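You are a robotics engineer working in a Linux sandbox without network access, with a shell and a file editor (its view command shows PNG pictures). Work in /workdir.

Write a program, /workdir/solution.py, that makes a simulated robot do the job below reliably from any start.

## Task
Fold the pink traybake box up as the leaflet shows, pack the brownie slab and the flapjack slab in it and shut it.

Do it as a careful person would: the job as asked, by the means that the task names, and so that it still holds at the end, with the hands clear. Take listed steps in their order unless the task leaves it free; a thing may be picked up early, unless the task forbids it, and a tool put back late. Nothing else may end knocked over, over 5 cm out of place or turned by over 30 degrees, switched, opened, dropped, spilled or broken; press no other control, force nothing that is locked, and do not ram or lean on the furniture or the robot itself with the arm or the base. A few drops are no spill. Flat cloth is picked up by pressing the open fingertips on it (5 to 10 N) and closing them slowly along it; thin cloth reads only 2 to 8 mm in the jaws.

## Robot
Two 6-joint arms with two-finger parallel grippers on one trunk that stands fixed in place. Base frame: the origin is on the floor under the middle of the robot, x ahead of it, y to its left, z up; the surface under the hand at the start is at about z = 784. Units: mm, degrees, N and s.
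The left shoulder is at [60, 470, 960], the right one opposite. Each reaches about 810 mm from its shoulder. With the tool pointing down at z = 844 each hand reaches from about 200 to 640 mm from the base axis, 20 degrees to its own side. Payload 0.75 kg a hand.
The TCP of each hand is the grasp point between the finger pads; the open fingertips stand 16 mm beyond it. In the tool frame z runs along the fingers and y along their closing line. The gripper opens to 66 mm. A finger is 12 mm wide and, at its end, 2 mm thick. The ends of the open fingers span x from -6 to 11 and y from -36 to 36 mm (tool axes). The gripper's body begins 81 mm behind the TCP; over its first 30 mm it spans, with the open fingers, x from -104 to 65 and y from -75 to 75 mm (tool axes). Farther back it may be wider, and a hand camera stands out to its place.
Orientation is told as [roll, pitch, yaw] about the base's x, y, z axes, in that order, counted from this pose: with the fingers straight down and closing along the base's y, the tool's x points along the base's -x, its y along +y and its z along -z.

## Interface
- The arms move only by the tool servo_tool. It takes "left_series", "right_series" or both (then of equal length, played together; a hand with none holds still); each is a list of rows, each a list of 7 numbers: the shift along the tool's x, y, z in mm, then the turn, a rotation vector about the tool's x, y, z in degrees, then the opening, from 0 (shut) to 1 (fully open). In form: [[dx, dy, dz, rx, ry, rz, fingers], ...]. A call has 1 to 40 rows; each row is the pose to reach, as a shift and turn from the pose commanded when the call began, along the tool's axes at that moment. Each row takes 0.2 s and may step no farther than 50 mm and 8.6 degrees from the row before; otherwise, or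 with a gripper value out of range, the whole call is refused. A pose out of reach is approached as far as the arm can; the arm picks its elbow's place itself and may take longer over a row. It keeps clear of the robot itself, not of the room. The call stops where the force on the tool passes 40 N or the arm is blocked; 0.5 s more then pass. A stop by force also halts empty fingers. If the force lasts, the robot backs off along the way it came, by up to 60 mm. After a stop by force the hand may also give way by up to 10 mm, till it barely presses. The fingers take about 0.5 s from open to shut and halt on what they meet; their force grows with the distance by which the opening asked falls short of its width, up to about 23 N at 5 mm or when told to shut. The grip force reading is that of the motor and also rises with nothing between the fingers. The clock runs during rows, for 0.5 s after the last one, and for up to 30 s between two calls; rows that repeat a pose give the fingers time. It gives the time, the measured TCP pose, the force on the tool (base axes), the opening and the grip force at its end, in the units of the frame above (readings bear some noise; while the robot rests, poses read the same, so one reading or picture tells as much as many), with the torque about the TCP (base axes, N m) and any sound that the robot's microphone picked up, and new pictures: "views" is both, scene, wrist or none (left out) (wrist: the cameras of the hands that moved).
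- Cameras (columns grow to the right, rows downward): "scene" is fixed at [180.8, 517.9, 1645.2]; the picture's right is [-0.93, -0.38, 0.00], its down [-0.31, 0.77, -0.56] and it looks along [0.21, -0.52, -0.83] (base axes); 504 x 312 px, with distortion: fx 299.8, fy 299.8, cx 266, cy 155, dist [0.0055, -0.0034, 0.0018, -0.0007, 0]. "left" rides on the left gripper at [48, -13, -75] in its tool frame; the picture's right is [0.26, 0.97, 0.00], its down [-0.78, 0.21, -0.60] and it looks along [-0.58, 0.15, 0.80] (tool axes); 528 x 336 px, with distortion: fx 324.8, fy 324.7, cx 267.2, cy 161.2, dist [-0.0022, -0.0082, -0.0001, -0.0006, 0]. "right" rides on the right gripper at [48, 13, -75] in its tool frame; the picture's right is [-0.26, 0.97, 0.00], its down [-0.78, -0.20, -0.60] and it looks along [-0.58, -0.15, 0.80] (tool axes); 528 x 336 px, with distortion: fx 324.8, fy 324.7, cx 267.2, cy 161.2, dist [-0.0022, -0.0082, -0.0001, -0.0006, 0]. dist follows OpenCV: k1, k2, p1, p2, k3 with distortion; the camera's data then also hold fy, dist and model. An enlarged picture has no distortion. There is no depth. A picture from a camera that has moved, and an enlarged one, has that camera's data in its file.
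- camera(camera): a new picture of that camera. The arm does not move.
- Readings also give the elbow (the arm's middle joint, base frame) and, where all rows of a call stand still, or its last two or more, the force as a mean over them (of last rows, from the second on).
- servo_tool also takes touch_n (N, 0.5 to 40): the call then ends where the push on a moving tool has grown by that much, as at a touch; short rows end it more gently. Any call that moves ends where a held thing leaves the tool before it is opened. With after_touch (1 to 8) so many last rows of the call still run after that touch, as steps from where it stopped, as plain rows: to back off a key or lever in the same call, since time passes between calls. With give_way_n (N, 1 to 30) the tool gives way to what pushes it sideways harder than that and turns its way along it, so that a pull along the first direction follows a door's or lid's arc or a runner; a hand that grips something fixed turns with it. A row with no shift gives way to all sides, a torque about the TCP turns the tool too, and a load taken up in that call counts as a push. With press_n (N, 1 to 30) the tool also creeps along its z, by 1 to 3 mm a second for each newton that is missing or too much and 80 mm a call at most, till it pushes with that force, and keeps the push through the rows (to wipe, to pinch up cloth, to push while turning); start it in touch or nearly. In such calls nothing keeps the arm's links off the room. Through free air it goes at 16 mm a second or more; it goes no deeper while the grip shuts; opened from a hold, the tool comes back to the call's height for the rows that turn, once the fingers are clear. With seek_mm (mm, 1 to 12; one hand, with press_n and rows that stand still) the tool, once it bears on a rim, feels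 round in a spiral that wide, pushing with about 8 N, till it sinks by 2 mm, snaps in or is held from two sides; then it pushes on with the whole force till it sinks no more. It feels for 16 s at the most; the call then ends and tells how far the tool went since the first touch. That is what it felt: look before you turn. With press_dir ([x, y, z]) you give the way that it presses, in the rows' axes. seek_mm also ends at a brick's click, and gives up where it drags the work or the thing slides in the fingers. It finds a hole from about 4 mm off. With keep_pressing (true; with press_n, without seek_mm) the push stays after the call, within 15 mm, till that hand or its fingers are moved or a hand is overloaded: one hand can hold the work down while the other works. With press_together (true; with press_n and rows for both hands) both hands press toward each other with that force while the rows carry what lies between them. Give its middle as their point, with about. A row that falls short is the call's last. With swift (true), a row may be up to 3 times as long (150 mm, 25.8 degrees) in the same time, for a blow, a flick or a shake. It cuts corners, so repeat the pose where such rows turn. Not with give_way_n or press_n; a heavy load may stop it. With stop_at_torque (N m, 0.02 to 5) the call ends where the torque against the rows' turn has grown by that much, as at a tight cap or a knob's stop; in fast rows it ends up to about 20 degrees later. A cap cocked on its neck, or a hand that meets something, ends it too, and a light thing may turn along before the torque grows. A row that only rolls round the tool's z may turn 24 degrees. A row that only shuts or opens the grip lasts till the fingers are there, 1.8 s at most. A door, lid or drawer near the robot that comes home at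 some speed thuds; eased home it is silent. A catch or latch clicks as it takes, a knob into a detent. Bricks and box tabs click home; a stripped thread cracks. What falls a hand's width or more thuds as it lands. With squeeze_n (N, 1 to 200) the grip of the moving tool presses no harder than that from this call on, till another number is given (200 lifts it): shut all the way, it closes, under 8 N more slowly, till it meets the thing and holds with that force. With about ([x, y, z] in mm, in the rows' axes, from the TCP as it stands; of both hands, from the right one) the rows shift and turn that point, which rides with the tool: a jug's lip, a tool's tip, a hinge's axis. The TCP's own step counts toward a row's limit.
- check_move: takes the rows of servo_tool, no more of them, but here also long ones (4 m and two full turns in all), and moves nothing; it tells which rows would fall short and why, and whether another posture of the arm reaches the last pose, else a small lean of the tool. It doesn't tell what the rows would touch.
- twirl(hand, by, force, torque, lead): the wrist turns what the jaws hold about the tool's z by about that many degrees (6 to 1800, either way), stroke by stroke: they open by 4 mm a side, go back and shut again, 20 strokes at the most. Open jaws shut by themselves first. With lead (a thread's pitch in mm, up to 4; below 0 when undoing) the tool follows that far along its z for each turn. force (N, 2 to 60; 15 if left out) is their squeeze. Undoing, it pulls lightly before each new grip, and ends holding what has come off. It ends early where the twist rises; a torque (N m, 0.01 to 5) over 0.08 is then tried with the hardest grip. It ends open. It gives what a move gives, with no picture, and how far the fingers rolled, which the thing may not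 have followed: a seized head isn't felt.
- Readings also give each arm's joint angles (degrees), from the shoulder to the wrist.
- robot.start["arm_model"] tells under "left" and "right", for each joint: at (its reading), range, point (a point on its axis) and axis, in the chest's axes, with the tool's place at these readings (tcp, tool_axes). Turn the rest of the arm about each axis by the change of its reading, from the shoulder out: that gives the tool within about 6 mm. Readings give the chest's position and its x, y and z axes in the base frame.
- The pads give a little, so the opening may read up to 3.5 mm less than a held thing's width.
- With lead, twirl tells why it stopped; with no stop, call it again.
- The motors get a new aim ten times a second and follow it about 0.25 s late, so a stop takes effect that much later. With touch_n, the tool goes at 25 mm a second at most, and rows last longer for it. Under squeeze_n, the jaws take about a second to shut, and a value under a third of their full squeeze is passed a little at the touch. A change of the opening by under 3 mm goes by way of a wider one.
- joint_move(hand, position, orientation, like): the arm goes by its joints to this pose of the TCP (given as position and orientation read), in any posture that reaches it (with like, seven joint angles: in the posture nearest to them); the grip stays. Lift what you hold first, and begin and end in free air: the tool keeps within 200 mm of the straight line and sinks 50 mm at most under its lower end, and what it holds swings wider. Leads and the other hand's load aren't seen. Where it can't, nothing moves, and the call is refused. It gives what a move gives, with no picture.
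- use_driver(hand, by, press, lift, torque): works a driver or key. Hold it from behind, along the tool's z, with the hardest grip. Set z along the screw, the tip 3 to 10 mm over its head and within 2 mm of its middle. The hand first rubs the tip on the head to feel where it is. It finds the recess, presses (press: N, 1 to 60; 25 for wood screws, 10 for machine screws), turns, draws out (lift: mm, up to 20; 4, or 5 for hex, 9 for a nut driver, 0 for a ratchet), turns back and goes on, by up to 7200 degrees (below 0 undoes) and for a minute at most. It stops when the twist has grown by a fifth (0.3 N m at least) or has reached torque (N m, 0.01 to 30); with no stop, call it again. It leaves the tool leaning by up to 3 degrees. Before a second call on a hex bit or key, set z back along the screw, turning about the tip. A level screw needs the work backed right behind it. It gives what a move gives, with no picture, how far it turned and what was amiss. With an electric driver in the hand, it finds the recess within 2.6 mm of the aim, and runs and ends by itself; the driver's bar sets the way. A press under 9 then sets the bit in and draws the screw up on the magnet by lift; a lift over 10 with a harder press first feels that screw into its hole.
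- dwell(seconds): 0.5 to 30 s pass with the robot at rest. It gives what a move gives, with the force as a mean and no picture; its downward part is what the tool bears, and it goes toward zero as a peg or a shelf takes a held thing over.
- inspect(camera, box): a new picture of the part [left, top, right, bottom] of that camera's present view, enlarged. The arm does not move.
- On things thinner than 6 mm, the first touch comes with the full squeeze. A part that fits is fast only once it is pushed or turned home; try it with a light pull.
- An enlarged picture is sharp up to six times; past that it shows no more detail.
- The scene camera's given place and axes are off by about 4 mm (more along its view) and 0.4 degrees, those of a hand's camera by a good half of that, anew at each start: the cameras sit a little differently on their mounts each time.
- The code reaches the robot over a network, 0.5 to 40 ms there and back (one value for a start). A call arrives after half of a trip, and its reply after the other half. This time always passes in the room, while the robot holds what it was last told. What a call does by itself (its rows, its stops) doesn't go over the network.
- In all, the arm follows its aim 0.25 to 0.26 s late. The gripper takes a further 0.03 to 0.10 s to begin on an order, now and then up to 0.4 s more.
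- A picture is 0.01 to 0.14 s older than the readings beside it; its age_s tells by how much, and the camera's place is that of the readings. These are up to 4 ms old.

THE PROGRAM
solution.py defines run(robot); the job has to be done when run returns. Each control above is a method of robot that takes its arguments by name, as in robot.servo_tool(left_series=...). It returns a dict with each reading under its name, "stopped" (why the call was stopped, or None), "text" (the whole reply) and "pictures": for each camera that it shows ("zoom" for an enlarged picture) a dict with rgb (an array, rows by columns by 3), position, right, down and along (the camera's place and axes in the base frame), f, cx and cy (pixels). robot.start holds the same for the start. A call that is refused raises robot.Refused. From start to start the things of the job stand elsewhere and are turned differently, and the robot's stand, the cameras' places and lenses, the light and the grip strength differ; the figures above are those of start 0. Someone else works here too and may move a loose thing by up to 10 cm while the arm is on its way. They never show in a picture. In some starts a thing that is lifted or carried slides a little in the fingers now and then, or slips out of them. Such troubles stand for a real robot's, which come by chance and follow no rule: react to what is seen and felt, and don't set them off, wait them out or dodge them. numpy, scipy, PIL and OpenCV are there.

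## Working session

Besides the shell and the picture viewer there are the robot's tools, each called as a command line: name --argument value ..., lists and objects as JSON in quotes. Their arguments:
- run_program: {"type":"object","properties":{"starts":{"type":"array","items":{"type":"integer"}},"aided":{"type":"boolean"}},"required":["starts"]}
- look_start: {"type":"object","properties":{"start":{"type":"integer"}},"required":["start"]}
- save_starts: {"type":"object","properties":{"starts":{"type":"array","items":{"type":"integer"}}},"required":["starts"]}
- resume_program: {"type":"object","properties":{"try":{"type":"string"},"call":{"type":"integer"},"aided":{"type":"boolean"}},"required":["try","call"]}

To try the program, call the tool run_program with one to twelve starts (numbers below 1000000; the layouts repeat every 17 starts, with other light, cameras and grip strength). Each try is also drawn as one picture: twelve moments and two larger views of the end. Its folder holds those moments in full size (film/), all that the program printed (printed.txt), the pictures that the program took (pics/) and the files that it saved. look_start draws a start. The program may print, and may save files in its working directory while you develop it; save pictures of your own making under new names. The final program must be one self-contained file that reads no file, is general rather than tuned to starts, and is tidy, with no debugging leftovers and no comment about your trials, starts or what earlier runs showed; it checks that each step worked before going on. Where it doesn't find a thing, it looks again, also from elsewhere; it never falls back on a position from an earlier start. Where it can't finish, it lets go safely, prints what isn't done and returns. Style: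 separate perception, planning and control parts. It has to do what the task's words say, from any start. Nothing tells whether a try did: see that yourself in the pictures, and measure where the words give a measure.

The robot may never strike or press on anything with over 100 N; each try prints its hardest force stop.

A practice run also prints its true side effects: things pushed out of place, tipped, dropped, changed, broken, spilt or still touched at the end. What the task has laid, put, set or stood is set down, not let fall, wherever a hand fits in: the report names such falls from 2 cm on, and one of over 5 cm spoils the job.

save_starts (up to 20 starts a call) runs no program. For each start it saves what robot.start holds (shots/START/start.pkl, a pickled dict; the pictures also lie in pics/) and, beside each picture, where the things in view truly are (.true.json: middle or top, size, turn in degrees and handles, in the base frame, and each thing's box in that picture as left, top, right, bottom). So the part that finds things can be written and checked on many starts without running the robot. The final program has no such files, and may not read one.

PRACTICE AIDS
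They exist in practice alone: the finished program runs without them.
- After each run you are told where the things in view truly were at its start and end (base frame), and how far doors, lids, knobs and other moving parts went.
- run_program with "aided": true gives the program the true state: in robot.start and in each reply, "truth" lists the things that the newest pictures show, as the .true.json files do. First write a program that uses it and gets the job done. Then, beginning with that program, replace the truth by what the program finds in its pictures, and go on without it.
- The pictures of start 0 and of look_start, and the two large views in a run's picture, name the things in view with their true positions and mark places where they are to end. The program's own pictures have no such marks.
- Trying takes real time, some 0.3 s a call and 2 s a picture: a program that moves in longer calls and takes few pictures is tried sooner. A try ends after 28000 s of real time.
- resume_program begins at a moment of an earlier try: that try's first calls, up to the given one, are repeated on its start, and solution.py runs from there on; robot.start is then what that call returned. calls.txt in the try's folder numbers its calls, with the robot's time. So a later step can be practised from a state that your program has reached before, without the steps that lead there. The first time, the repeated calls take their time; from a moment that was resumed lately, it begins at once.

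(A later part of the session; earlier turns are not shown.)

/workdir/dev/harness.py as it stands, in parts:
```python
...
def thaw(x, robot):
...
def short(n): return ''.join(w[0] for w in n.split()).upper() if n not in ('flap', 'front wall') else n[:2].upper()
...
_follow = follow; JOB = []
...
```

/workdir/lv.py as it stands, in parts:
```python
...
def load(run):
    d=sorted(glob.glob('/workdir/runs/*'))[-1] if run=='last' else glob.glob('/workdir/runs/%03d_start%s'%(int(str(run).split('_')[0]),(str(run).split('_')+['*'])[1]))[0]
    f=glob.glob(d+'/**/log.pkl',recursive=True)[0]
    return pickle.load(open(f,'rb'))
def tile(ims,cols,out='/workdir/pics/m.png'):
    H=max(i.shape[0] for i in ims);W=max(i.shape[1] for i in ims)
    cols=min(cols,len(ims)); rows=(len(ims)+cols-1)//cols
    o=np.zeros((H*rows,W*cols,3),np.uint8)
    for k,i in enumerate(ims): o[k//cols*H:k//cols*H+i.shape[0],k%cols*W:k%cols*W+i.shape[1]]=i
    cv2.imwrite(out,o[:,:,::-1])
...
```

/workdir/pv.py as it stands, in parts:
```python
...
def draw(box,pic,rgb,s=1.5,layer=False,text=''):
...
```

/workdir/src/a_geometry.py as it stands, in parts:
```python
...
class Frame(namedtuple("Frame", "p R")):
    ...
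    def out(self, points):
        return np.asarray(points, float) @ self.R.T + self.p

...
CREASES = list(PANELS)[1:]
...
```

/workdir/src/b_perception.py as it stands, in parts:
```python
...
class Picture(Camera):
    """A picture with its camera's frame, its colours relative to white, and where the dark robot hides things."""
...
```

```bash
cd /workdir && cat dev/harness.py mk.py o.sh ed.py; cat dry.py
```

```text
# ---------------- dev harness ----------------
import pickle, base64, zlib, sys, traceback
np.set_printoptions(precision=1, suppress=True, linewidth=200)
LOG = []; CKPT = {}
def freeze(x):
    if isinstance(x, Proxy): return ('@robot',)
    if isinstance(x, tuple) and hasattr(x, '_fields'): return ('@nt', type(x).__name__, [freeze(v) for v in x])
    if isinstance(x, dict): return {k: freeze(v) for k, v in x.items() if k not in ('pictures', 'truth')}
    if isinstance(x, list): return [freeze(v) for v in x]
    if type(x).__name__ in globals() and hasattr(x, '__dict__'): return ('@ob', type(x).__name__, freeze(x.__dict__))
    return x
def thaw(x, robot):
    if isinstance(x, tuple) and x and isinstance(x[0], str):
        if x[0] == '@robot': return robot
        if x[0] == '@nt': return globals()[x[1]](*[thaw(v, robot) for v in x[2]])
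        if x[0] == '@ob':
            o = object.__new__(globals()[x[1]]); o.__dict__.update(thaw(x[2], robot)); return o
    if isinstance(x, dict): return {k: thaw(v, robot) for k, v in x.items()}
    if isinstance(x, list): return [thaw(v, robot) for v in x]
    return x
def tname(n): return n.replace('pink traybake box ', '').replace('pink traybake box', 'base').replace('left', 'near').replace('right', 'far').replace('lid ', '')
def short(n): return ''.join(w[0] for w in n.split()).upper() if n not in ('flap', 'front wall') else n[:2].upper()
CENTRE = {'base': (0, 0), 'near front ear': (-111, -102.7), 'far front ear': (111, -102.7), 'near back ear': (-111, 102.6), 'far back ear': (111, 102.6), 'inner wall': (0, -171.8), 'wall top': (0, -139.1), 'front wall': (0, -106.2), 'near side': (-111.1, 0), 'far side': (111.1, 0), 'near wing': (-99.4, 210.7), 'far wing': (99.4, 210.7), 'back wall': (0, 106.2), 'lid': (0, 207.3), 'flap': (0, 303.5)}
def true_state(truth, old):
    T = {tname(t['name']): t for t in truth}
    ang = {n: T[n]['now'] if n in T and 'now' in T[n] else old.get(n, 0.) for n in PANELS if n != 'base'}
    F = panel_frames(ang); ns = [n for n in CENTRE if n in T]
    if len(ns) < 3: return None, ang, T
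    a = np.array([complex(*F[n].out([*CENTRE[n], 1.4])[:2]) for n in ns]); b = np.array([complex(*T[n]['centre'][:2]) for n in ns])
    r = np.sum((b - b.mean()) * np.conj(a - a.mean())); r /= abs(r); c = b.mean() - r * a.mean()
    x = [c.real, c.imag, np.degrees(np.angle(r))]
    miss = [n for n in ang if n not in T and any(PANELS[m].parent == n or PANELS.get(PANELS[m].parent or 'base').parent == n for m in ns)]
    if miss:
        def res(v):
            F = panel_frames({**ang, **dict(zip(miss, v[3:]))}); B = Frame.on_table(*v[:3])
            return np.r_[np.concatenate([B.out(F[n].out([*CENTRE[n], 1.4])) - T[n]['centre'] for n in ns]), 0.01 * (v[3:] - [ang[n] for n in miss])]
        x = least_squares(res, x + [ang[n] for n in miss]).x; ang.update(zip(miss, x[3:]))
    return Frame.on_table(*x[:3]), ang, T
def pose_text(f): return '(%.0f %.0f %.1f)' % (*f.p[:2], f.yaw)
class Proxy:
    def __init__(s, robot, n): s._r = robot; s.n = n; s.start = robot.start; s.Refused = robot.Refused; s.job = None; s.tag = ''; s.truth = {}
    def __getattr__(s, name):
        def call(**kw):
            r = getattr(s._r, name)(**kw); s.n += 1
            if name not in ('camera', 'inspect'): s.truth = {}
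            s.truth.update({t['name']: t for t in r.get('truth') or [] if r.get('pictures')})
            LOG.append({'n': s.n, 'tag': s.tag, 'call': name, 'kw': kw, 'r': dict(r), 'at': where()})
            if r.get('heard'): print('  SOUND', s.n, r['heard'])
            if r.get('stopped') or 'out of reach' in r.get('text', ''): print('  STOP', s.n, where(), [l[:110] for l in r['text'].split('\n') if 'reach' in l or 'stopped' in l])
            return r
        return call
def where(): return '/'.join([f.name for f in traceback.extract_stack() if f.name in vars(Job) or f.name in ('stroke', 'hold', 'grip_wall', 'hover', 'rise', 'back_off', 'settle')][-3:])
def truth_now(job):
    tr = list(job.rig.robot.truth.values())
    if not tr: return None, None, {}
    box, ang, T = true_state(tr, job.__dict__.setdefault('true_angles', {})); job.true_angles = ang
    return box and job.__dict__.get('gauge', Frame(np.zeros(3), np.eye(3))).times(box), ang, T
def peek(job):
    old = dict(job.__dict__.get('true_angles', {})); job.eyes.scene(job.frame.out(box_corners(job.angles))); box, ang, T = truth_now(job)
    if box: print('  %d peek %s %s' % (job.rig.robot.n, pose_text(box), ' '.join('%s=%.0f' % (short(n), a) for n, a in ang.items() if abs(a - old.get(n, 0)) > 1)))
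_follow = follow; JOB = []
def follow(box, pictures, changed):
    frames = [p.frame for p in pictures]; r = _follow(box, pictures, changed)
    if not JOB or 'find_blank' in where(): return r
    job = JOB[0]; old = dict(job.__dict__.get('true_angles', {})); tb, ang, T = truth_now(job); n = job.rig.robot.n
    LOG[-1]['look'] = freeze(dict(box=box, frames=frames, changed=changed, true=(tb and Box(tb, ang)), got=r and r.box))
    if not r: print('  %d LOST' % n); return r
    f, a = r.box; sd = dict(zip(CREASES, np.sqrt(np.diag(r.covariance))[3:])); o = ''
    if tb:
        e = np.r_[(f.p - tb.p)[:2], wrap(f.yaw - tb.yaw)]
        if np.abs(e * (1, 1, 2)).max() > 2.5: o += ' ERR%s' % e
        for c in CREASES:
            if c in changed[-1:] or abs(ang[c] - old.get(c, 0)) > 3 or (abs(a[c] - ang[c]) > 5 and c in T and (c in changed or abs(a[c] - box.angles[c]) > 2)):
                o += ' %s=%.0f%s' % (short(c), ang[c], '' if c in T else '?') + ('(%+.0f~%.0f)' % (a[c] - ang[c], sd[c]) if abs(a[c] - ang[c]) > 2.5 else '')
    else: o += ''.join(' %s=%.0f~%.0f' % (short(c), a[c], sd[c]) for c in CREASES if c in changed or abs(a[c] - box.angles[c]) > 4)
    if r.matched.sum() < 0.65 * r.shown.sum(): o += ' poor%d/%d' % (r.matched.sum(), r.shown.sum())
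    if off_place(f, job.__dict__.get('told', Frame.on_table(0, 0, 0))) > 0.5: o = ' ' + pose_text(f) + o; job.told = f
    if o: print('  %d %s%s' % (n, where().split('/')[-1][:8], o))
    return r
_calibrate = calibrate
def calibrate(views, blanks, models):
    m, b, v = _calibrate(views, blanks, models)
    if JOB:
        job = JOB[0]; job.__dict__.pop('gauge', None); tb = truth_now(job)[0]
        if tb: job.gauge = b[-1].frame.times(tb.inverse())
        print('  cal %d+%d/%d' % (*[sum(x.hand == h for x in v) for h in HANDS], len(views)), pose_text(b[-1].frame), tb and np.r_[(b[-1].frame.p - tb.p)[:2], b[-1].frame.yaw - tb.yaw])
        LOG[-1]['cal'] = freeze(dict(models=m, blanks=b))
    return m, b, v
_fit_slab = fit_slab
def fit_slab(picture, name, slab, least=0.4):
    f = _fit_slab(picture, name, slab, least)
    if JOB:
        job = JOB[0]; t = job.rig.robot.truth.get(name + ' slab'); LOG[-1]['slab'] = freeze(dict(frame=picture.frame, name=name, slab=slab, got=f))
        o = 'none' if not f else pose_text(job.frame.inverse().times(f))
        if t and f:
            g = job.gauge.times(Frame(np.array(t['centre']) - 9 * EZ, about_z(t['yaw'] - 90))); e = np.r_[f.p - g.p, wrap(f.yaw - g.yaw, 180)]
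            if np.abs(e).max() > 2.5 or t.get('tilt', 0) > 3: o += ' ERR%s tilt %s' % (e, t.get('tilt'))
            elif 'set_down' not in where(): return f
        print('  %d %s %s %s' % (job.rig.robot.n, where().split('/')[-1][:8], name[0], o))
    return f
_move = Rig.move
TRACE = []
def noisy_move(rig, left=None, right=None, **k):
    n = max(len(left or []), len(right or [])); job = JOB[0]
    if n > 1 and not DRY and where().split('/')[-1] in TRACE and 'swing' not in {f.name for f in traceback.extract_stack()}:
        for i in range(n):
            _move(rig, left and [left[min(i, len(left) - 1)]], right and [right[min(i, len(right) - 1)]], **k)
            for h, p in zip(HANDS, (left, right)):
                a = rig.arms[h]
                if p: print('  %s%s e%s' % (h[0], job.frame.into(a.tips.p).round().astype(int), ((a.tips.p - a.pose.p) @ job.frame.R).round().astype(int)), end='')
            peek(job)
        return
    _move(rig, left, right, **k)
    if DRY: return
    LOG[-1]['arms'] = {h: dict(p=job.frame.into(a.tips.p), e=(a.tips.p - a.pose.p) @ job.frame.R, F=a.pose.force @ job.frame.R, w=a.width) for (h, a), p in zip(rig.arms.items(), (left, right)) if p}
    for h, a in LOG[-1]['arms'].items():
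        if np.abs(a['e']).max() > VERBOSE and a['p'][2] < 140: print('  %d %s %s %s err %s w%.0f' % (rig.robot.n, where().split('/')[-1][:8], h[0], a['p'].round().astype(int), a['e'].round().astype(int), a['w']))
Rig.move = noisy_move
DRY = False; VERBOSE = 12; BLOB = None
ALL = 'survey square_up start_creases fold_sides fold_ears right_sides raise_front lock_front pack fold_lid_panels raise_back shut back_off'.split(); STEPS = ALL
def run(robot):
    so = sys.stdout
    if not DRY: sys.stdout = open('out.txt', 'w', 1)
    try:
        if BLOB:
            n, st = pickle.loads(zlib.decompress(base64.b64decode(BLOB))); rb = Proxy(robot, n); job = thaw(st, rb)
        else:
            rb = Proxy(robot, 0); job = Job(rb)
        JOB[:] = [job]
        for step in STEPS:
            name = step if isinstance(step, str) else step.__name__; rb.tag = name
            print('==', name, rb.n, 't%.0f' % job.rig.reply['clock'])
            getattr(job, step)() if isinstance(step, str) else step(job)
            if not DRY: v = job.views; job.views = []; CKPT[name] = (rb.n, freeze(job)); job.views = v
        print('== end', rb.n, 't%.0f' % job.rig.reply['clock'])
    except Exception as e:
        print('EXC', repr(e), [(f.name, f.lineno) for f in traceback.extract_tb(e.__traceback__)][1:])
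        if not DRY: peek(job)
    finally:
        if not DRY: pickle.dump(LOG, open('log.pkl', 'wb')); pickle.dump(CKPT, open('ckpt.pkl', 'wb')); sys.stdout.close(); sys.stdout = so
"""mk.py EXP.py [RUN STEP] : build a dev solution.py (optionally resuming after STEP of RUN)"""
import sys,glob,pickle,base64,zlib,numpy as np
s=''.join(open(f).read() for f in sorted(glob.glob('/workdir/src/*.py')))+open('/workdir/dev/harness.py').read()
if len(sys.argv)>2:
    r=sys.argv[2].split('_')+['*']; d=glob.glob('/workdir/runs/%03d_start%s'%(int(r[0]),r[1]))[0]; c=pickle.load(open(d+'/ckpt.pkl','rb'))[sys.argv[3]]
    s+='BLOB=%r\n'%base64.b64encode(zlib.compress(pickle.dumps(c))); print('resume',d.split('/')[-1],'call',c[0])
open('/workdir/solution.py','w').write(s+open(sys.argv[1]).read()); compile(s,'s','exec')
cat $(ls -d /workdir/runs/* | tail -1)/out.txt | python3 -c "
import sys,re
s=sys.stdin.read()
s=re.sub(r'\n +\d+ truth',' |',s); s=re.sub(r' +',' ',s); s=re.sub(r'\.0\b','',s).replace('[ ','[').replace(', ',' ')
print(s)"
def ed(f,*pairs):
    import glob
    p=glob.glob('/workdir/src/%s_*.py'%f)[0] if len(f)==1 else '/workdir/'+f
    s=open(p).read()
    for a,b in zip(pairs[::2],pairs[1::2]):
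        if isinstance(a,tuple):
            i=s.index(a[0]); j=s.index(a[1],i+1) if a[1] else len(s); s=s[:i]+b+s[j:]
        else:
            assert a in s,('missing',a); s=s.replace(a,b)
    open(p,'w').write(s)
"""dry.py [x y yaw]: run the built solution.py on a fake robot, report clearances"""
import sys,pickle,numpy as np
G={'__name__':'sol'}; exec(compile(open('/workdir/solution.py').read(),'solution.py','exec'),G); globals().update({k:v for k,v in G.items() if k[0]!='_'})
G['DRY']=True; G['VERBOSE']=0
def surf(P):
    h=ConvexHull(P); E={tuple(sorted((s[i],s[j]))) for s in h.simplices for i,j in ((0,1),(1,2),(0,2))}
    return np.vstack([np.linspace(P[a],P[b],int(np.linalg.norm(P[a]-P[b])/12)+2) for a,b in E])
FS=surf(FINGER.points); PS=np.vstack([surf(s.points) for s in PALM])
def pts(p): return np.vstack([(FS+p.gap/2*EY)*(1,s,1) for s in (1,-1)]+[PS])@p.R.T+p.p
def fill(o):
    g=np.mgrid[o[:,0].min():o[:,0].max():10,o[:,1].min():o[:,1].max():10].reshape(2,-1).T
    return lifted(np.vstack([rim_points(o,4),[p for p in g if cv2.pointPolygonTest(o.astype('float32'),tuple(map(float,p)),False)>=0] or o]),1.4)
PP={n:fill(p.outline) for n,p in PANELS.items()}
FR=[]
class Fake:
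    Refused=RuntimeError
    def __init__(s): s.start=pickle.load(open('/workdir/shots/11/start.pkl','rb'))
    def attach(s,job): s.job=job
    def dwell(s,**k): return {}
F=Fake(); SEQ={}; F.t=0; F.mv=[]
_c=Arm.command
def command(a,pose,moving=True):
    SEQ.setdefault(a.hand,[]).append(pose); return _c(a,pose,moving)
Arm.command=command
def send(rig,commands,options):
    job=JOB[0]; n=len(next(iter(SEQ.values()))); W={}
    def note(k,v,lim):
        if v<lim: W[k]=min(W.get(k,1e9),v)
    fr=panel_frames(job.angles); names=[f.name for f in traceback.extract_stack()]
    mv=[]; f=sys._getframe()
    while f:
        if f.f_code.co_name in('act','pinch') and 'name' in f.f_locals and not mv: mv=[f.f_locals['name']]
        f=f.f_back
    if 'raise_front' in names or 'roll_front' in names or 'grip_wall' in names: mv=['front wall']
    if {'lift_lid','lower_lid','tuck_flap','press_lid'}&set(names) or ('raise_back' in names and 'stroke' in names): mv=mv+['back wall']
    if 'swing' in names or 'hold' in names: mv=[]
    for i in range(n):
        P={h:SEQ[h][i] if h in SEQ else rig.arms[h].pose for h in HANDS}
        P={h:p.opened(60) if p.gap==0 and 'pinch' in names and h=='left' else p for h,p in P.items()}
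        note('hands',hand_distance((pts(P['left'])-P['right'].p)@P['right'].R,P['right'].gap).min(),12)
        for h in SEQ:
            p=P[h]; X=pts(p); q=rig.arms[h].model.readings_for(p)
            note(h[0]+'.elbow',q[2],30); note(h[0]+'.q4',q[4],15); note(h[0]+'.q4max',124-q[4],4); note(h[0]+'.q3',172-abs(q[3]),40); note(h[0]+'.q5',172-abs(q[5]),12)
            note(h[0]+'.platform',np.maximum(X[:,0]-182,X[:,2]-833).min(),15); note(h[0]+'.palmz',X[-len(PS):,2].min()-784,20)
            note(h[0]+'.leaflet',(590+(X[:,2]-784)*.35-X[:,0]).min(),0)
            if 'drag' not in names or 'hold' in names or 'grip_wall' in names:
                for m in PANELS:
                    Q=fr[m].out(PP[m])
                    if any(hangs_on(m,c) for c in mv) or Q[:,2].max()<4: continue
                    note(h[0]+':'+short(m),hand_distance((job.frame.out(Q)-p.p)@p.R,p.gap).min()-1.4,3)
    F.t+=.2*len(next(iter(commands.values())))+.5; rig.reply={'clock':F.t}
    if W: print('  ',where(),' '.join('%s=%.0f'%kv for kv in W.items()))
    for h,c in commands.items():
        a=rig.arms[h]; a.commanded=Frame(*c[-1][:2]); a.joints=a.model.readings_for(a.pose)
        a.width=max(a.pose.gap,56 if 'pinch' in names and 'park' not in names else 46 if a.pose.gap==40 and h=='right' else 8 if job.locked and h=='right' and 15<a.pose.p[2]-784<40 else 0)
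    rig.clicks=2
    SEQ.clear()
Rig._send=send
def wait(rig,s): F.t+=s
Rig.wait=wait
def jump(rig,h,p):
    a=rig.arms[h]; a.joints=a.model.readings_for(p); a.restart(chain(h,a.joints).tool,a.pose.gap,True)
Rig.jump=jump
import json
N=int(sys.argv[1]); T={}
for c in ('scene','left','right'): T.update({t['name']:t for t in json.load(open('/workdir/shots/%d/pics/000_%s.true.json'%(N,c)))['things']})
SL={n:Frame.on_table(*T[n+' slab']['centre'][:2],T[n+' slab']['yaw']-90) if n+' slab' in T else Frame.on_table(330,-150,0) for n in SLABS}
def look(job,*ch):
    for c in ch[-1:]:
        if job.angles[c]>80: job.angles[c]=89.
    if ch==('near back ear','far back ear'): job.angles.update(dict.fromkeys(ch,78.))
Worker.look=look
def study(job,_):
    job.park(*HANDS)
    if not job.found: t=T['pink traybake box']; job.frame=Frame.on_table(*t['centre'][:2],t['yaw']); job.found=True
    for hand,arm in job.rig.arms.items():
        job.park(OTHER[hand])
        for pose in viewpoints(arm.model,job.frame,8,[arm.joints]+[v.joints for v in job.views if v.hand==hand]):
            job.rig.swing(**{hand:pose}); job.views.append(View(hand,arm.joints,None,0))
    job.park(*HANDS)
Job.study_blank=study; Eyes.scene=Eyes.hand=lambda *a:None
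G['find_slab']=lambda p,n:SL[n]
def fs(p,n,s,l): SL[n]=s; return s
G['fit_slab']=fs
if len(sys.argv)>2: G['STEPS']=sys.argv[2:]
if len(sys.argv)>2 and 'pack' in sys.argv:
    def skip(job): job.angles.update({n:90. for n in CREASES if not hangs_on(n,'back wall')}); job.locked=True; job.place=job.frame=work_place((70,100),90,job.slabs.values())
    G['STEPS']=['survey',skip,'pack']
G['run'](F)
```

```bash
cd /workdir && cat dev/x1.py && python3 mk.py dev/x1.py && nproc
```

```text
2
```

run_program --starts '[19,28]' --aided true

```text
start 19: the program ran to its end; ended at 118 s after 74 calls; force stops 0; side effects: none; picture: runs/044_start19/film.png
truly, at the start (base frame, mm): pink traybake box middle [366.0, 107.0, 785.0], turned 7.0 degrees; brownie slab middle [354.0, -156.0, 793.0], turned 9.0 degrees; pink traybake box inside top [366.0, 109.0, 787.0], turned 7.0 degrees; flapjack slab middle [516.0, -170.0, 793.0], turned -22.0 degrees; pink traybake box inner wall middle [388.0, -63.0, 785.0], turned to -0.0 degrees (shut 90.0, open 0.0); pink traybake box wall top middle [384.0, -31.0, 785.0], turned to -0.0 degrees (shut 90.0, open 0.0); pink traybake box left front ear middle [269.0, -9.0, 785.0], turned to -0.0 degrees (shut 90.0, open 0.0); pink traybake box front wall middle [380.0, 2.0, 785.0], turned to -0.0 degrees (shut 90.0, open 0.0); pink traybake box right front ear middle [489.0, 20.0, 785.0], turned to -0.0 degrees (shut 90.0, open 0.0); pink traybake box left side middle [256.0, 93.0, 785.0], turned to -0.0 degrees (shut 90.0, open 0.0); pink traybake box back wall middle [353.0, 213.0, 785.0], turned to -0.0 degrees (shut 90.0, open 0.0); pink traybake box left back ear middle [243.0, 195.0, 785.0], turned to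 0.0 degrees (shut 90.0, open 0.0); pink traybake box right side middle [476.0, 121.0, 785.0], turned to -0.0 degrees (shut 90.0, open 0.0); pink traybake box lid middle [340.0, 313.0, 785.0], turned to 0.0 degrees (shut 90.0, open 0.0); pink traybake box right back ear middle [463.0, 223.0, 785.0], turned to 0.0 degrees (shut 90.0, open 0.0); pink traybake box left lid wing middle [241.0, 304.0, 785.0], turned to 0.0 degrees (shut 90.0, open 0.0)
truly, at the end (base frame, mm): pink traybake box middle [366.0, 107.0, 785.0], turned 7.0 degrees; brownie slab middle [354.0, -156.0, 793.0], turned 9.0 degrees; pink traybake box inside top [366.0, 109.0, 787.0], turned 7.0 degrees; flapjack slab middle [516.0, -170.0, 793.0], turned -22.0 degrees; pink traybake box left back ear middle [243.0, 195.0, 785.0], turned to 0.0 degrees (shut 90.0, open 0.0); pink traybake box left side middle [256.0, 93.0, 785.0], turned to -0.0 degrees (shut 90.0, open 0.0); pink traybake box back wall middle [353.0, 213.0, 785.0], turned to -0.0 degrees (shut 90.0, open 0.0); pink traybake box left lid wing middle [241.0, 304.0, 785.0], turned to 0.0 degrees (shut 90.0, open 0.0); pink traybake box lid middle [340.0, 313.0, 785.0], turned to 0.0 degrees (shut 90.0, open 0.0); pink traybake box left front ear middle [269.0, -9.0, 785.0], turned to -0.0 degrees (shut 90.0, open 0.0); pink traybake box front wall middle [380.0, 2.0, 785.0], turned to -0.0 degrees (shut 90.0, open 0.0); pink traybake box right back ear middle [463.0, 223.0, 785.0], turned to 0.0 degrees (shut 90.0, open 0.0); pink traybake box right side middle [476.0, 121.0, 785.0], turned to -0.0 degrees (shut 90.0, open 0.0); pink traybake box wall top middle [384.0, -31.0, 785.0], turned to -0.0 degrees (shut 90.0, open 0.0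); pink traybake box right lid wing middle [438.0, 329.0, 785.0], turned to 0.0 degrees (shut 90.0, open 0.0); pink traybake box lid flap middle [328.0, 408.0, 785.0], turned to 0.0 degrees (shut 90.0, open 0.0)
truly, parts that move: pink traybake box inner wall turns from 90 (shut) to 0 (open) degrees: -0 at the start, -0 to -0 on the way, -0 at the end; pink traybake box wall top turns from 90 (shut) to 0 (open) degrees: -0 at the start, -0 to -0 on the way, -0 at the end; pink traybake box left front ear turns from 90 (shut) to 0 (open) degrees: -0 at the start, -0 to -0 on the way, -0 at the end; pink traybake box front wall turns from 90 (shut) to 0 (open) degrees: -0 at the start, -0 to -0 on the way, -0 at the end; pink traybake box right front ear turns from 90 (shut) to 0 (open) degrees: -0 at the start, -0 to -0 on the way, -0 at the end; pink traybake box left side turns from 90 (shut) to 0 (open) degrees: -0 at the start, -0 to -0 on the way, -0 at the end; pink traybake box back wall turns from 90 (shut) to 0 (open) degrees: -0 at the start, -0 to -0 on the way, -0 at the end; pink traybake box left back ear turns from 90 (shut) to 0 (open) degrees: 0 at the start, 0 to 0 on the way, 0 at the end

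start 28: the program ran to its end; ended at 629 s after 299 calls; force stops 0; side effects: bake box is still touched; picture: runs/044_start28/film.png
truly, at the start (base frame, mm): pink traybake box middle [455.0, 19.0, 785.0], turned -4.0 degrees; brownie slab middle [311.0, -239.0, 793.0], turned 87.0 degrees; pink traybake box inside top [455.0, 21.0, 787.0], turned -4.0 degrees; flapjack slab middle [487.0, -265.0, 793.0], turned -16.0 degrees; pink traybake box left side middle [344.0, 28.0, 785.0], turned to -0.0 degrees (shut 90.0, open 0.0); pink traybake box left back ear middle [352.0, 130.0, 785.0], turned to 0.0 degrees (shut 90.0, open 0.0); pink traybake box left front ear middle [336.0, -75.0, 785.0], turned to -0.0 degrees (shut 90.0, open 0.0); pink traybake box back wall middle [463.0, 125.0, 785.0], turned to -0.0 degrees (shut 90.0, open 0.0); pink traybake box front wall middle [447.0, -87.0, 785.0], turned to -0.0 degrees (shut 90.0, open 0.0); pink traybake box left lid wing middle [372.0, 237.0, 785.0], turned to 0.0 degrees (shut 90.0, open 0.0); pink traybake box wall top middle [444.0, -120.0, 785.0], turned to -0.0 degrees (shut 90.0, open 0.0); pink traybake box lid middle [471.0, 226.0, 785.0], turned to 0.0 degrees (shut 90.0, open 0.0); pink traybake box right side middle [566.0, 10.0, 785.0], turned to -0.0 degrees (shut 90.0, open 0.0); pink traybake box inner wall middle [442.0, -152.0, 785.0], turned to 0.0 degrees (shut 90.0, open 0.0); pink traybake box right back ear middle [574.0, 113.0, 785.0], turned to 0.0 degrees (shut 90.0, open 0.0); pink traybake box right front ear middle [558.0, -92.0, 785.0], turned to -0.0 degrees (shut 90.0, open 0.0)
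truly, at the end (base frame, mm): pink traybake box middle [391.0, 167.0, 785.0], turned 1.0 degrees; brownie slab middle [311.0, -239.0, 793.0], turned 87.0 degrees; pink traybake box inside top [391.0, 169.0, 787.0], turned 1.0 degrees; flapjack slab middle [487.0, -265.0, 793.0], turned -16.0 degrees; pink traybake box front wall middle [393.0, 61.0, 785.0], turned to 0.3 degrees (shut 90.0, open 0.0); pink traybake box wall top middle [393.0, 28.0, 785.0], turned to -1.0 degrees (shut 90.0, open 0.0); pink traybake box left side middle [309.0, 166.0, 815.0], turned to 88.5 degrees (shut 90.0, open 0.0); pink traybake box left front ear middle [300.0, 65.0, 814.0], turned to -21.2 degrees (shut 90.0, open 0.0); pink traybake box right side middle [477.0, 169.0, 814.0], turned to 81.3 degrees (shut 90.0, open 0.0); pink traybake box right front ear middle [492.0, 70.0, 812.0], turned to -27.2 degrees (shut 90.0, open 0.0); pink traybake box inner wall middle [394.0, -4.0, 789.0], turned to 7.8 degrees (shut 90.0, open 0.0); pink traybake box left back ear middle [297.0, 267.0, 814.0], turned to -21.2 degrees (shut 90.0, open 0.0); pink traybake box back wall middle [390.0, 274.0, 785.0], turned to 0.0 degrees (shut 90.0, open 0.0); pink traybake box right back ear middle [490.0, 268.0, 812.0], turned to -28.7 degrees (shut 90.0, open 0.0); pink traybake box left lid wing middle [289.0, 377.0, 785.0], turned to 0.5 degrees (shut 90.0, open 0.0); pink traybake box lid middle [388.0, 375.0, 785.0], turned to -0.0 degrees (shut 90.0, open 0.0)
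truly, parts that move: pink traybake box left side turns from 90 (shut) to 0 (open) degrees: -0 at the start, -0 to 150.3 on the way, 88.5 at the end; pink traybake box left back ear turns from 90 (shut) to 0 (open) degrees: 0 at the start, -42 to 0.1 on the way, -21.2 at the end; pink traybake box left front ear turns from 90 (shut) to 0 (open) degrees: -0 at the start, -42 to 0.1 on the way, -21.2 at the end; pink traybake box back wall turns from 90 (shut) to 0 (open) degrees: -0 at the start, -0.1 to 0.2 on the way, 0 at the end; pink traybake box front wall turns from 90 (shut) to 0 (open) degrees: -0 at the start, -0.7 to 0.3 on the way, 0.3 at the end; pink traybake box left lid wing turns from 90 (shut) to 0 (open) degrees: 0 at the start, 0 to 0.6 on the way, 0.5 at the end; pink traybake box wall top turns from 90 (shut) to 0 (open) degrees: -0 at the start, -1.3 to 10.6 on the way, -1 at the end; pink traybake box lid turns from 90 (shut) to 0 (open) degrees: 0 at the start, -0.1 to 0.1 on the way, -0 at the end
```

```bash
cd /workdir; for d in runs/044*; do echo $d; cat $d/out.txt; done
```

```text
runs/044_start19
== survey 0 t0
  STOP 19 survey/study_blank ["left hand out of reach, approached as far as the arm can: row 2 (row 2: the arm would meet the robot's body; s"]
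Trouble while trying to calibrate the arms: a pose was out of reach
  25 survey (362 112 7.4) ERR[-4.4  4.4  0.1] poor260/465
  STOP 43 survey/study_blank ["left hand out of reach, approached as far as the arm can: row 2 (row 2: the arm would meet the robot's body; s"]
Trouble while trying to calibrate the arms: a pose was out of reach
  49 survey ERR[-4.7  4.1  0.1] poor261/466
  STOP 67 survey/study_blank ["left hand out of reach, approached as far as the arm can: row 2 (row 2: the arm would meet the robot's body; s"]
Trouble while trying to calibrate the arms: a pose was out of reach
  73 survey ERR[-4.5  4.4  0.1] poor261/466
EXC Failure("couldn't calibrate the arms") [('survey', 1442), ('ensure', 1299)]
  74 peek (366 107 7.3) 
runs/044_start28
== survey 0 t0
  cal 7+8/16 (450 19 -4.2) [-4.7  0.1  0.2]
  75 survey b none
  75 survey f none
== square_up 75 t112
  78 hold (450 20 -4.2)
  84 drag r [-45  30   5] err [ 11 -13  -1] w0
  85 drag (408 171 1.1)
  99 drag (400 181 1.2)
  cal 14+16/31 (401 183 1.1) [-5.1 -0.4  0.3]
== start_creases 164 t251
  177 pinch NS=14
  189 pinch FS=13
  203 pinch IW=7
== fold_sides 203 t357
  210 hold poor390/605
  223 LOST
  235 check_cr (389 170 -0.3) NS=89(+52~7) NFE=-21(+36~10) NBE=-21(+30~10) FBE=0
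  242 hold NS=89(+54~3)
  255 check_cr ERR[-2.9  0.7 -0. ] NS=89(+57~3) FS=87(-4~1) FFE=-13(+15~0) FBE=-13(+13~0)
  265 check_cr NS=89(+59~3) FS=91 FFE=-28(+30~0) FBE=-28(+28~0)
== fold_ears 265 t511
  276 check_cr (382 168 1.4) ERR[-2.6  0.1 -0.2] FS=82(-64~1) FBE=-29(+58~1)
  287 check_cr NS=89(+62~1) FS=81(-61~1) FBE=-29(+65~1)
  298 check_cr NS=88(+70~2) FS=81(-63~1) FBE=-29(+58~1)
EXC Failure("couldn't fold the far back ear") [('fold_ears', 1570), ('fold', 1550), ('ensure', 1299)]
  299 peek (386 167 1.1) 
```

```bash
cd /workdir && cat lv.py pv.py && python3 - <<'E'
import pickle,numpy as np
np.set_printoptions(precision=1,suppress=True,linewidth=200)
L=pickle.load(open('runs/044_start19/log.pkl','rb'))
for e in L[:20]:
    r=e['r']
    if e['call']=='servo_tool': print(e['n'],r['left_position'],r['left_orientation'],r['left_joint angles'],r['left_elbow'], len(e['kw'].get('left_series',[])))
print(L[18]['r']['text'][:900]); print(np.array(L[18]['kw']['left_series']))
E
```

```text
"""lv.py RUN [from to] [-cN] [-sS] [-k cam] : montage of logged pictures -> pics/m.png"""
import sys,glob,pickle,cv2,numpy as np
def load(run):
    d=sorted(glob.glob('/workdir/runs/*'))[-1] if run=='last' else glob.glob('/workdir/runs/%03d_start%s'%(int(str(run).split('_')[0]),(str(run).split('_')+['*'])[1]))[0]
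    f=glob.glob(d+'/**/log.pkl',recursive=True)[0]
    return pickle.load(open(f,'rb'))
def tile(ims,cols,out='/workdir/pics/m.png'):
    H=max(i.shape[0] for i in ims);W=max(i.shape[1] for i in ims)
    cols=min(cols,len(ims)); rows=(len(ims)+cols-1)//cols
    o=np.zeros((H*rows,W*cols,3),np.uint8)
    for k,i in enumerate(ims): o[k//cols*H:k//cols*H+i.shape[0],k%cols*W:k%cols*W+i.shape[1]]=i
    cv2.imwrite(out,o[:,:,::-1])
if __name__=='__main__':
    o={x[1]:x[2:] for x in sys.argv[1:] if x.startswith('-')}; a=[x for x in sys.argv[1:] if not x.startswith('-')]
    L=load(a[0]); lo,hi=(int(a[1]),int(a[2])) if len(a)>2 else (0,1e9)
    ims=[]
    for e in L:
        for c,p in (e['r'].get('pictures') or {}).items():
            if lo<=e['n']<=hi and ('k' not in o or c in o['k'].split(',')) and ('t' not in o or any(t in e['tag'] for t in o['t'].split(','))):
                im=p['rgb']
                if 'r' in o and p['position'][2]<1300: im=im[::-1,::-1]
                im=(255*(im/255.)**float(o.get('g',0.8))).astype('uint8')
                s=float(o.get('s',1))
                im=cv2.resize(im,None,fx=s,fy=s,interpolation=cv2.INTER_AREA if s<1 else cv2.INTER_CUBIC)
                cv2.putText(im,'%d %s %s'%(e['n'],c,e['tag']),(3,14),0,0.5,(255,255,0),1); ims.append(im)
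    print(len(ims)); tile(ims,int(o.get('c',3)),'/workdir/pics/%s.png'%o.get('o','m'))
"""offline perception helpers"""
import sys,glob,time; sys.path.insert(0,'/workdir')
import lv
exec(''.join(open(f).read() for f in sorted(glob.glob('/workdir/src/*.py')))+open('/workdir/dev/harness.py').read())
exec(open('/workdir/dev/cal.py').read())
def models(n): return {h:ArmModel(h,np.concatenate([CAL[n][h][k] for k in ('off','mt','mr','bt','br','flex','ln')])) for h in HANDS}
def draw(box,pic,rgb,s=1.5,layer=False,text=''):
    im=rgb if not layer else np.dstack([pic.pink*255,pic.pink*255,np.maximum(pic.pink*255,pic.hidden*120)]).astype('uint8')
    im=cv2.resize(im,None,fx=s,fy=s,interpolation=cv2.INTER_CUBIC)
    if box:
        r=visible_rims(box,pic); o,f,sh=find_rims(pic,r,2.5)
        for u,oo,ff,ss in zip(pic.project(r.points),o,f,sh):
            cv2.circle(im,tuple(((u+.5)*s-.5).round().astype(int)),1,(0,200,0) if ff>.25 and abs(oo)<1.3 else (255,0,0) if ss else (0,0,255),-1)
    cv2.putText(im,text,(3,14),0,.5,(255,255,0)); return im
4 [324.3, 416.0, 989.9] [-3.7, -8.6, -38.1] [5.9, -18.7, 0.0, 123.4, 8.1, 70.2, -34.9] [19.8, 474.0, 1263.0] 6
5 [297.8, 402.7, 952.5] [8.2, -17.2, -81.6] [3.9, -25.6, 0.0, 138.1, 17.7, 56.7, -84.8] [-14.9, 474.8, 1256.2] 7
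6 [270.6, 389.3, 913.3] [25.7, -7.9, -120.9] [5.7, -31.7, 0.0, 152.8, 26.8, 41.2, -131.0] [-47.1, 481.2, 1245.8] 7
7 [259.8, 381.7, 897.0] [29.7, 1.2, -134.8] [9.5, -33.8, 0.0, 158.8, 29.8, 33.0, -147.7] [-55.9, 488.9, 1241.9] 5
9 [318.1, 120.1, 938.3] [6.3, 9.0, -172.3] [56.0, 12.0, 0.0, 98.9, -6.1, 59.6, -114.2] [127.0, 370.1, 1241.0] 13
10 [344.3, -22.9, 959.5] [-5.0, 22.1, 178.9] [67.7, 43.7, 0.0, 44.7, -22.3, 87.5, -112.3] [155.0, 237.9, 1136.1] 9
12 [314.1, 74.6, 911.9] [24.7, 10.8, -144.0] [63.0, 13.8, 0.0, 105.5, -21.6, 39.3, -69.2] [119.2, 355.1, 1237.0] 10
13 [306.0, 103.1, 897.7] [29.9, 1.4, -134.7] [60.1, 8.6, 0.0, 117.6, -20.2, 26.6, -59.0] [112.0, 380.2, 1248.1] 5
15 [274.6, 155.0, 904.2] [15.4, -1.0, -94.0] [62.3, 6.1, 0.0, 115.0, -16.3, 51.0, -22.2] [102.0, 389.0, 1251.9] 7
16 [248.3, 209.6, 911.3] [-0.1, -0.1, -55.1] [54.1, 0.2, 0.0, 119.5, 0.2, 60.2, -1.1] [95.0, 421.1, 1260.0] 7
17 [217.6, 271.7, 916.8] [-16.1, 3.8, -19.4] [38.7, -14.0, 0.0, 135.6, 19.5, 58.1, 9.4] [48.0, 479.1, 1265.2] 7
18 [176.1, 342.7, 922.0] [-34.2, 9.9, 16.1] [5.9, -41.0, 0.0, 159.0, 40.0, 63.3, 5.9] [-90.9, 485.9, 1225.0] 8
19 [170.4, 351.9, 923.5] [-37.1, 10.1, 19.6] [-2.9, -45.7, 0.0, 161.8, 42.0, 67.6, 2.2] [-113.1, 461.0, 1212.0] 8
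20 [165.8, 381.8, 962.3] [-37.3, 10.9, 20.4] [-21.4, -49.7, 0.0, 155.4, 37.2, 86.8, -3.6] [-116.9, 400.9, 1198.8] 4
clock: 29.4
left_position: [170.4, 351.9, 923.5]
left_orientation: [-37.1, 10.1, 19.6]
left_force: [5.5, -1.1, 1.3]
left_wrist_torque: [0.11, -0.04, -0.13]
left_grip_width: 66.0
left_finger_force: 0.2
left_joint angles: [-2.9, -45.7, 0.0, 161.8, 42.0, 67.6, 2.2]
left_elbow: [-113.1, 461.0, 1212.0]
left hand out of reach, approached as far as the arm can: row 2 (row 2: the arm would meet the robot's body; short by 10.0 mm and 5.0 degrees)
right_position: [344.8, -429.2, 1021.6]
right_orientation: [0.0, 0.3, -0.1]
right_force: [1.4, -0.1, -0.7]
right_wrist_torque: [-0.01, 0.03, -0.01]
right_grip_width: 66.0
right_finger_force: 0.1
right_joint angles: [8.1, -12.7, 0.0, 111.2, 0.1, 81.8, 8.1]
right_elbow: [52.0, -470.8, 1265.9]
left joints allow a turn about the tool's z of: [140.0, 0.0]
chest position: [0.2, 0.2, 959.9]
chest axes: [[1.0, 0.0, 0.0], [0.0, 1.0, 0.0], [0.0, 0.0, 1.0]]
[[  3.    8.   -5.6   3.1  -1.7  -3.6   1. ]
 [  6.1  16.  -11.2   6.2  -3.4  -7.1   1. ]
 [  9.5  24.8 -16.5   9.1  -5.2 -10.3   1. ]
 [ 13.   33.  -21.7  12.1  -7.1 -13.4   1. ]
 [ 16.4  40.8 -26.9  15.3  -9.1 -16.4   1. ]
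 [ 20.   47.9 -32.3  18.9 -10.9 -19.3   1. ]
 [ 20.   47.9 -32.3  18.9 -10.9 -19.3   1. ]
 [ 18.4  49.  -34.2  18.4 -11.5 -19.3   1. ]]
```

```bash
cd /workdir && cat > lk.py <<'E'
"""lk.py RUN N [N...] : redo a logged look offline and draw prior / result / truth"""
from pv import *
def looks(run):
    L=lv.load(run); out={}
    for i,e in enumerate(L):
        if 'look' in e:
            k=thaw(e['look'],None); n=len(k['frames']); datas=[next(iter(x['r']['pictures'].values())) for x in L[i-n+1:i+1]]
            k['datas']=datas; k['at']=e['at']; out[e['n']]=k
    return out
def pics(k): return [Picture(d,f,(1.5,0.05) if j==0 else (1.2,0.25)) for j,(d,f) in enumerate(zip(k['datas'],k['frames']))]
if __name__=='__main__':
    K=looks(sys.argv[1]); ims=[]
    for n in map(int,[a for a in sys.argv[2:] if a[0]!='-']):
        k=K[n]; P=pics(k); r=_follow(k['box'],P,k['changed'])
        print(n,k['at'],k['changed'],r and (r.matched.sum(),r.shown.sum()))
        for c in CREASES:
            t=k['true'].angles[c] if k['true'] else 0
            if abs(t)>2 or abs(k['box'].angles[c])>2 or r and abs(r.box.angles[c])>2: print('   %s prior %.0f got %s true %.0f'%(short(c),k['box'].angles[c],r and round(r.box.angles[c]),t),end=';')
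        print()
        for d,p in zip(k['datas'],P):
            ims.append(draw(r.box if r and '-t' not in sys.argv else k['true'] or k['box'],p,d['rgb'],1.3,'-l' in sys.argv,str(n)))
    lv.tile(ims,3 if len(ims)!=4 else 2)
E
python3 lk.py 44_28 223 235 -t
```

```text
Traceback (most recent call last):
  File "/workdir/lk.py", line 14, in <module>
    k=K[n]; P=pics(k); r=_follow(k['box'],P,k['changed'])
                         ^^^^^^^
NameError: name '_follow' is not defined. Did you mean: 'follow'?
```

View /workdir/pics/m.png

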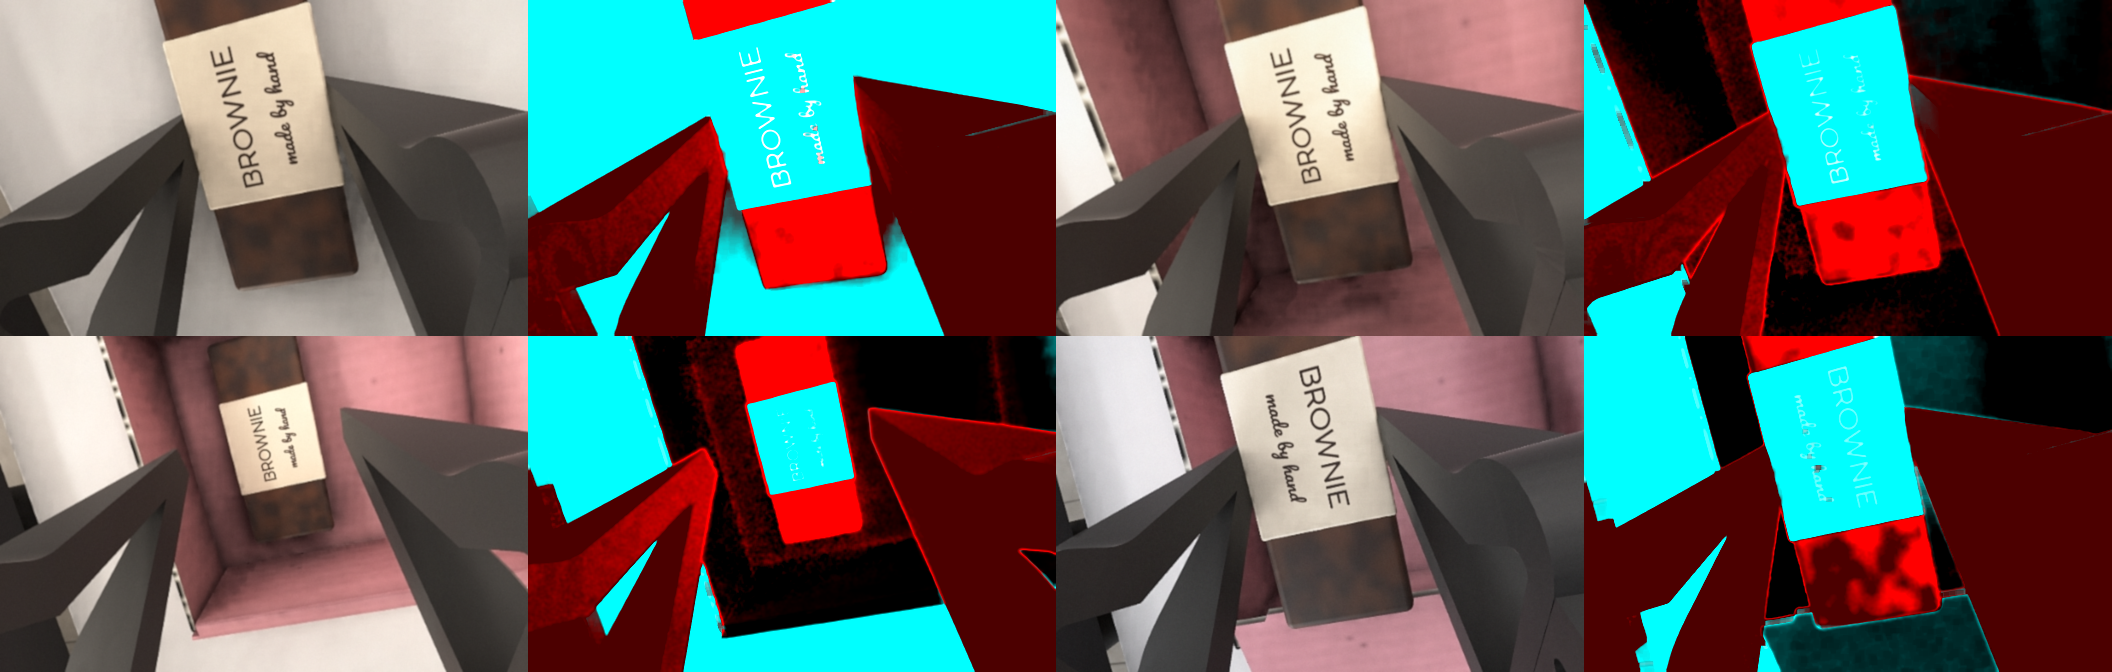

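```bash
cd /workdir && sed -i 's/_follow(/follow(/' lk.py && python3 lk.py 44_28 223 235 -t
```

```text
223 fold_sides/fold/check_crease ('near side',) None
   IW prior 5 got None true 7;   NS prior 85 got None true 89;   NFE prior 0 got None true -21;   NBE prior 1 got None true -21;   FS prior 13 got None true 13;
235 fold_sides/fold/check_crease ['front wall', 'wall top', 'inner wall', 'back wall', 'lid', 'flap', 'near side', 'near wing', 'near front ear', 'near back ear', 'far side', 'far wing', 'far front ear', 'far back ear'] (np.int64(445), np.float64(571.0))
   IW prior 5 got 5 true 7;   L prior 1 got 2 true -0;   NS prior 85 got 140 true 89;   NFE prior 0 got 14 true -21;   NBE prior 1 got 8 true -21;   FS prior 13 got 14 true 13;
```

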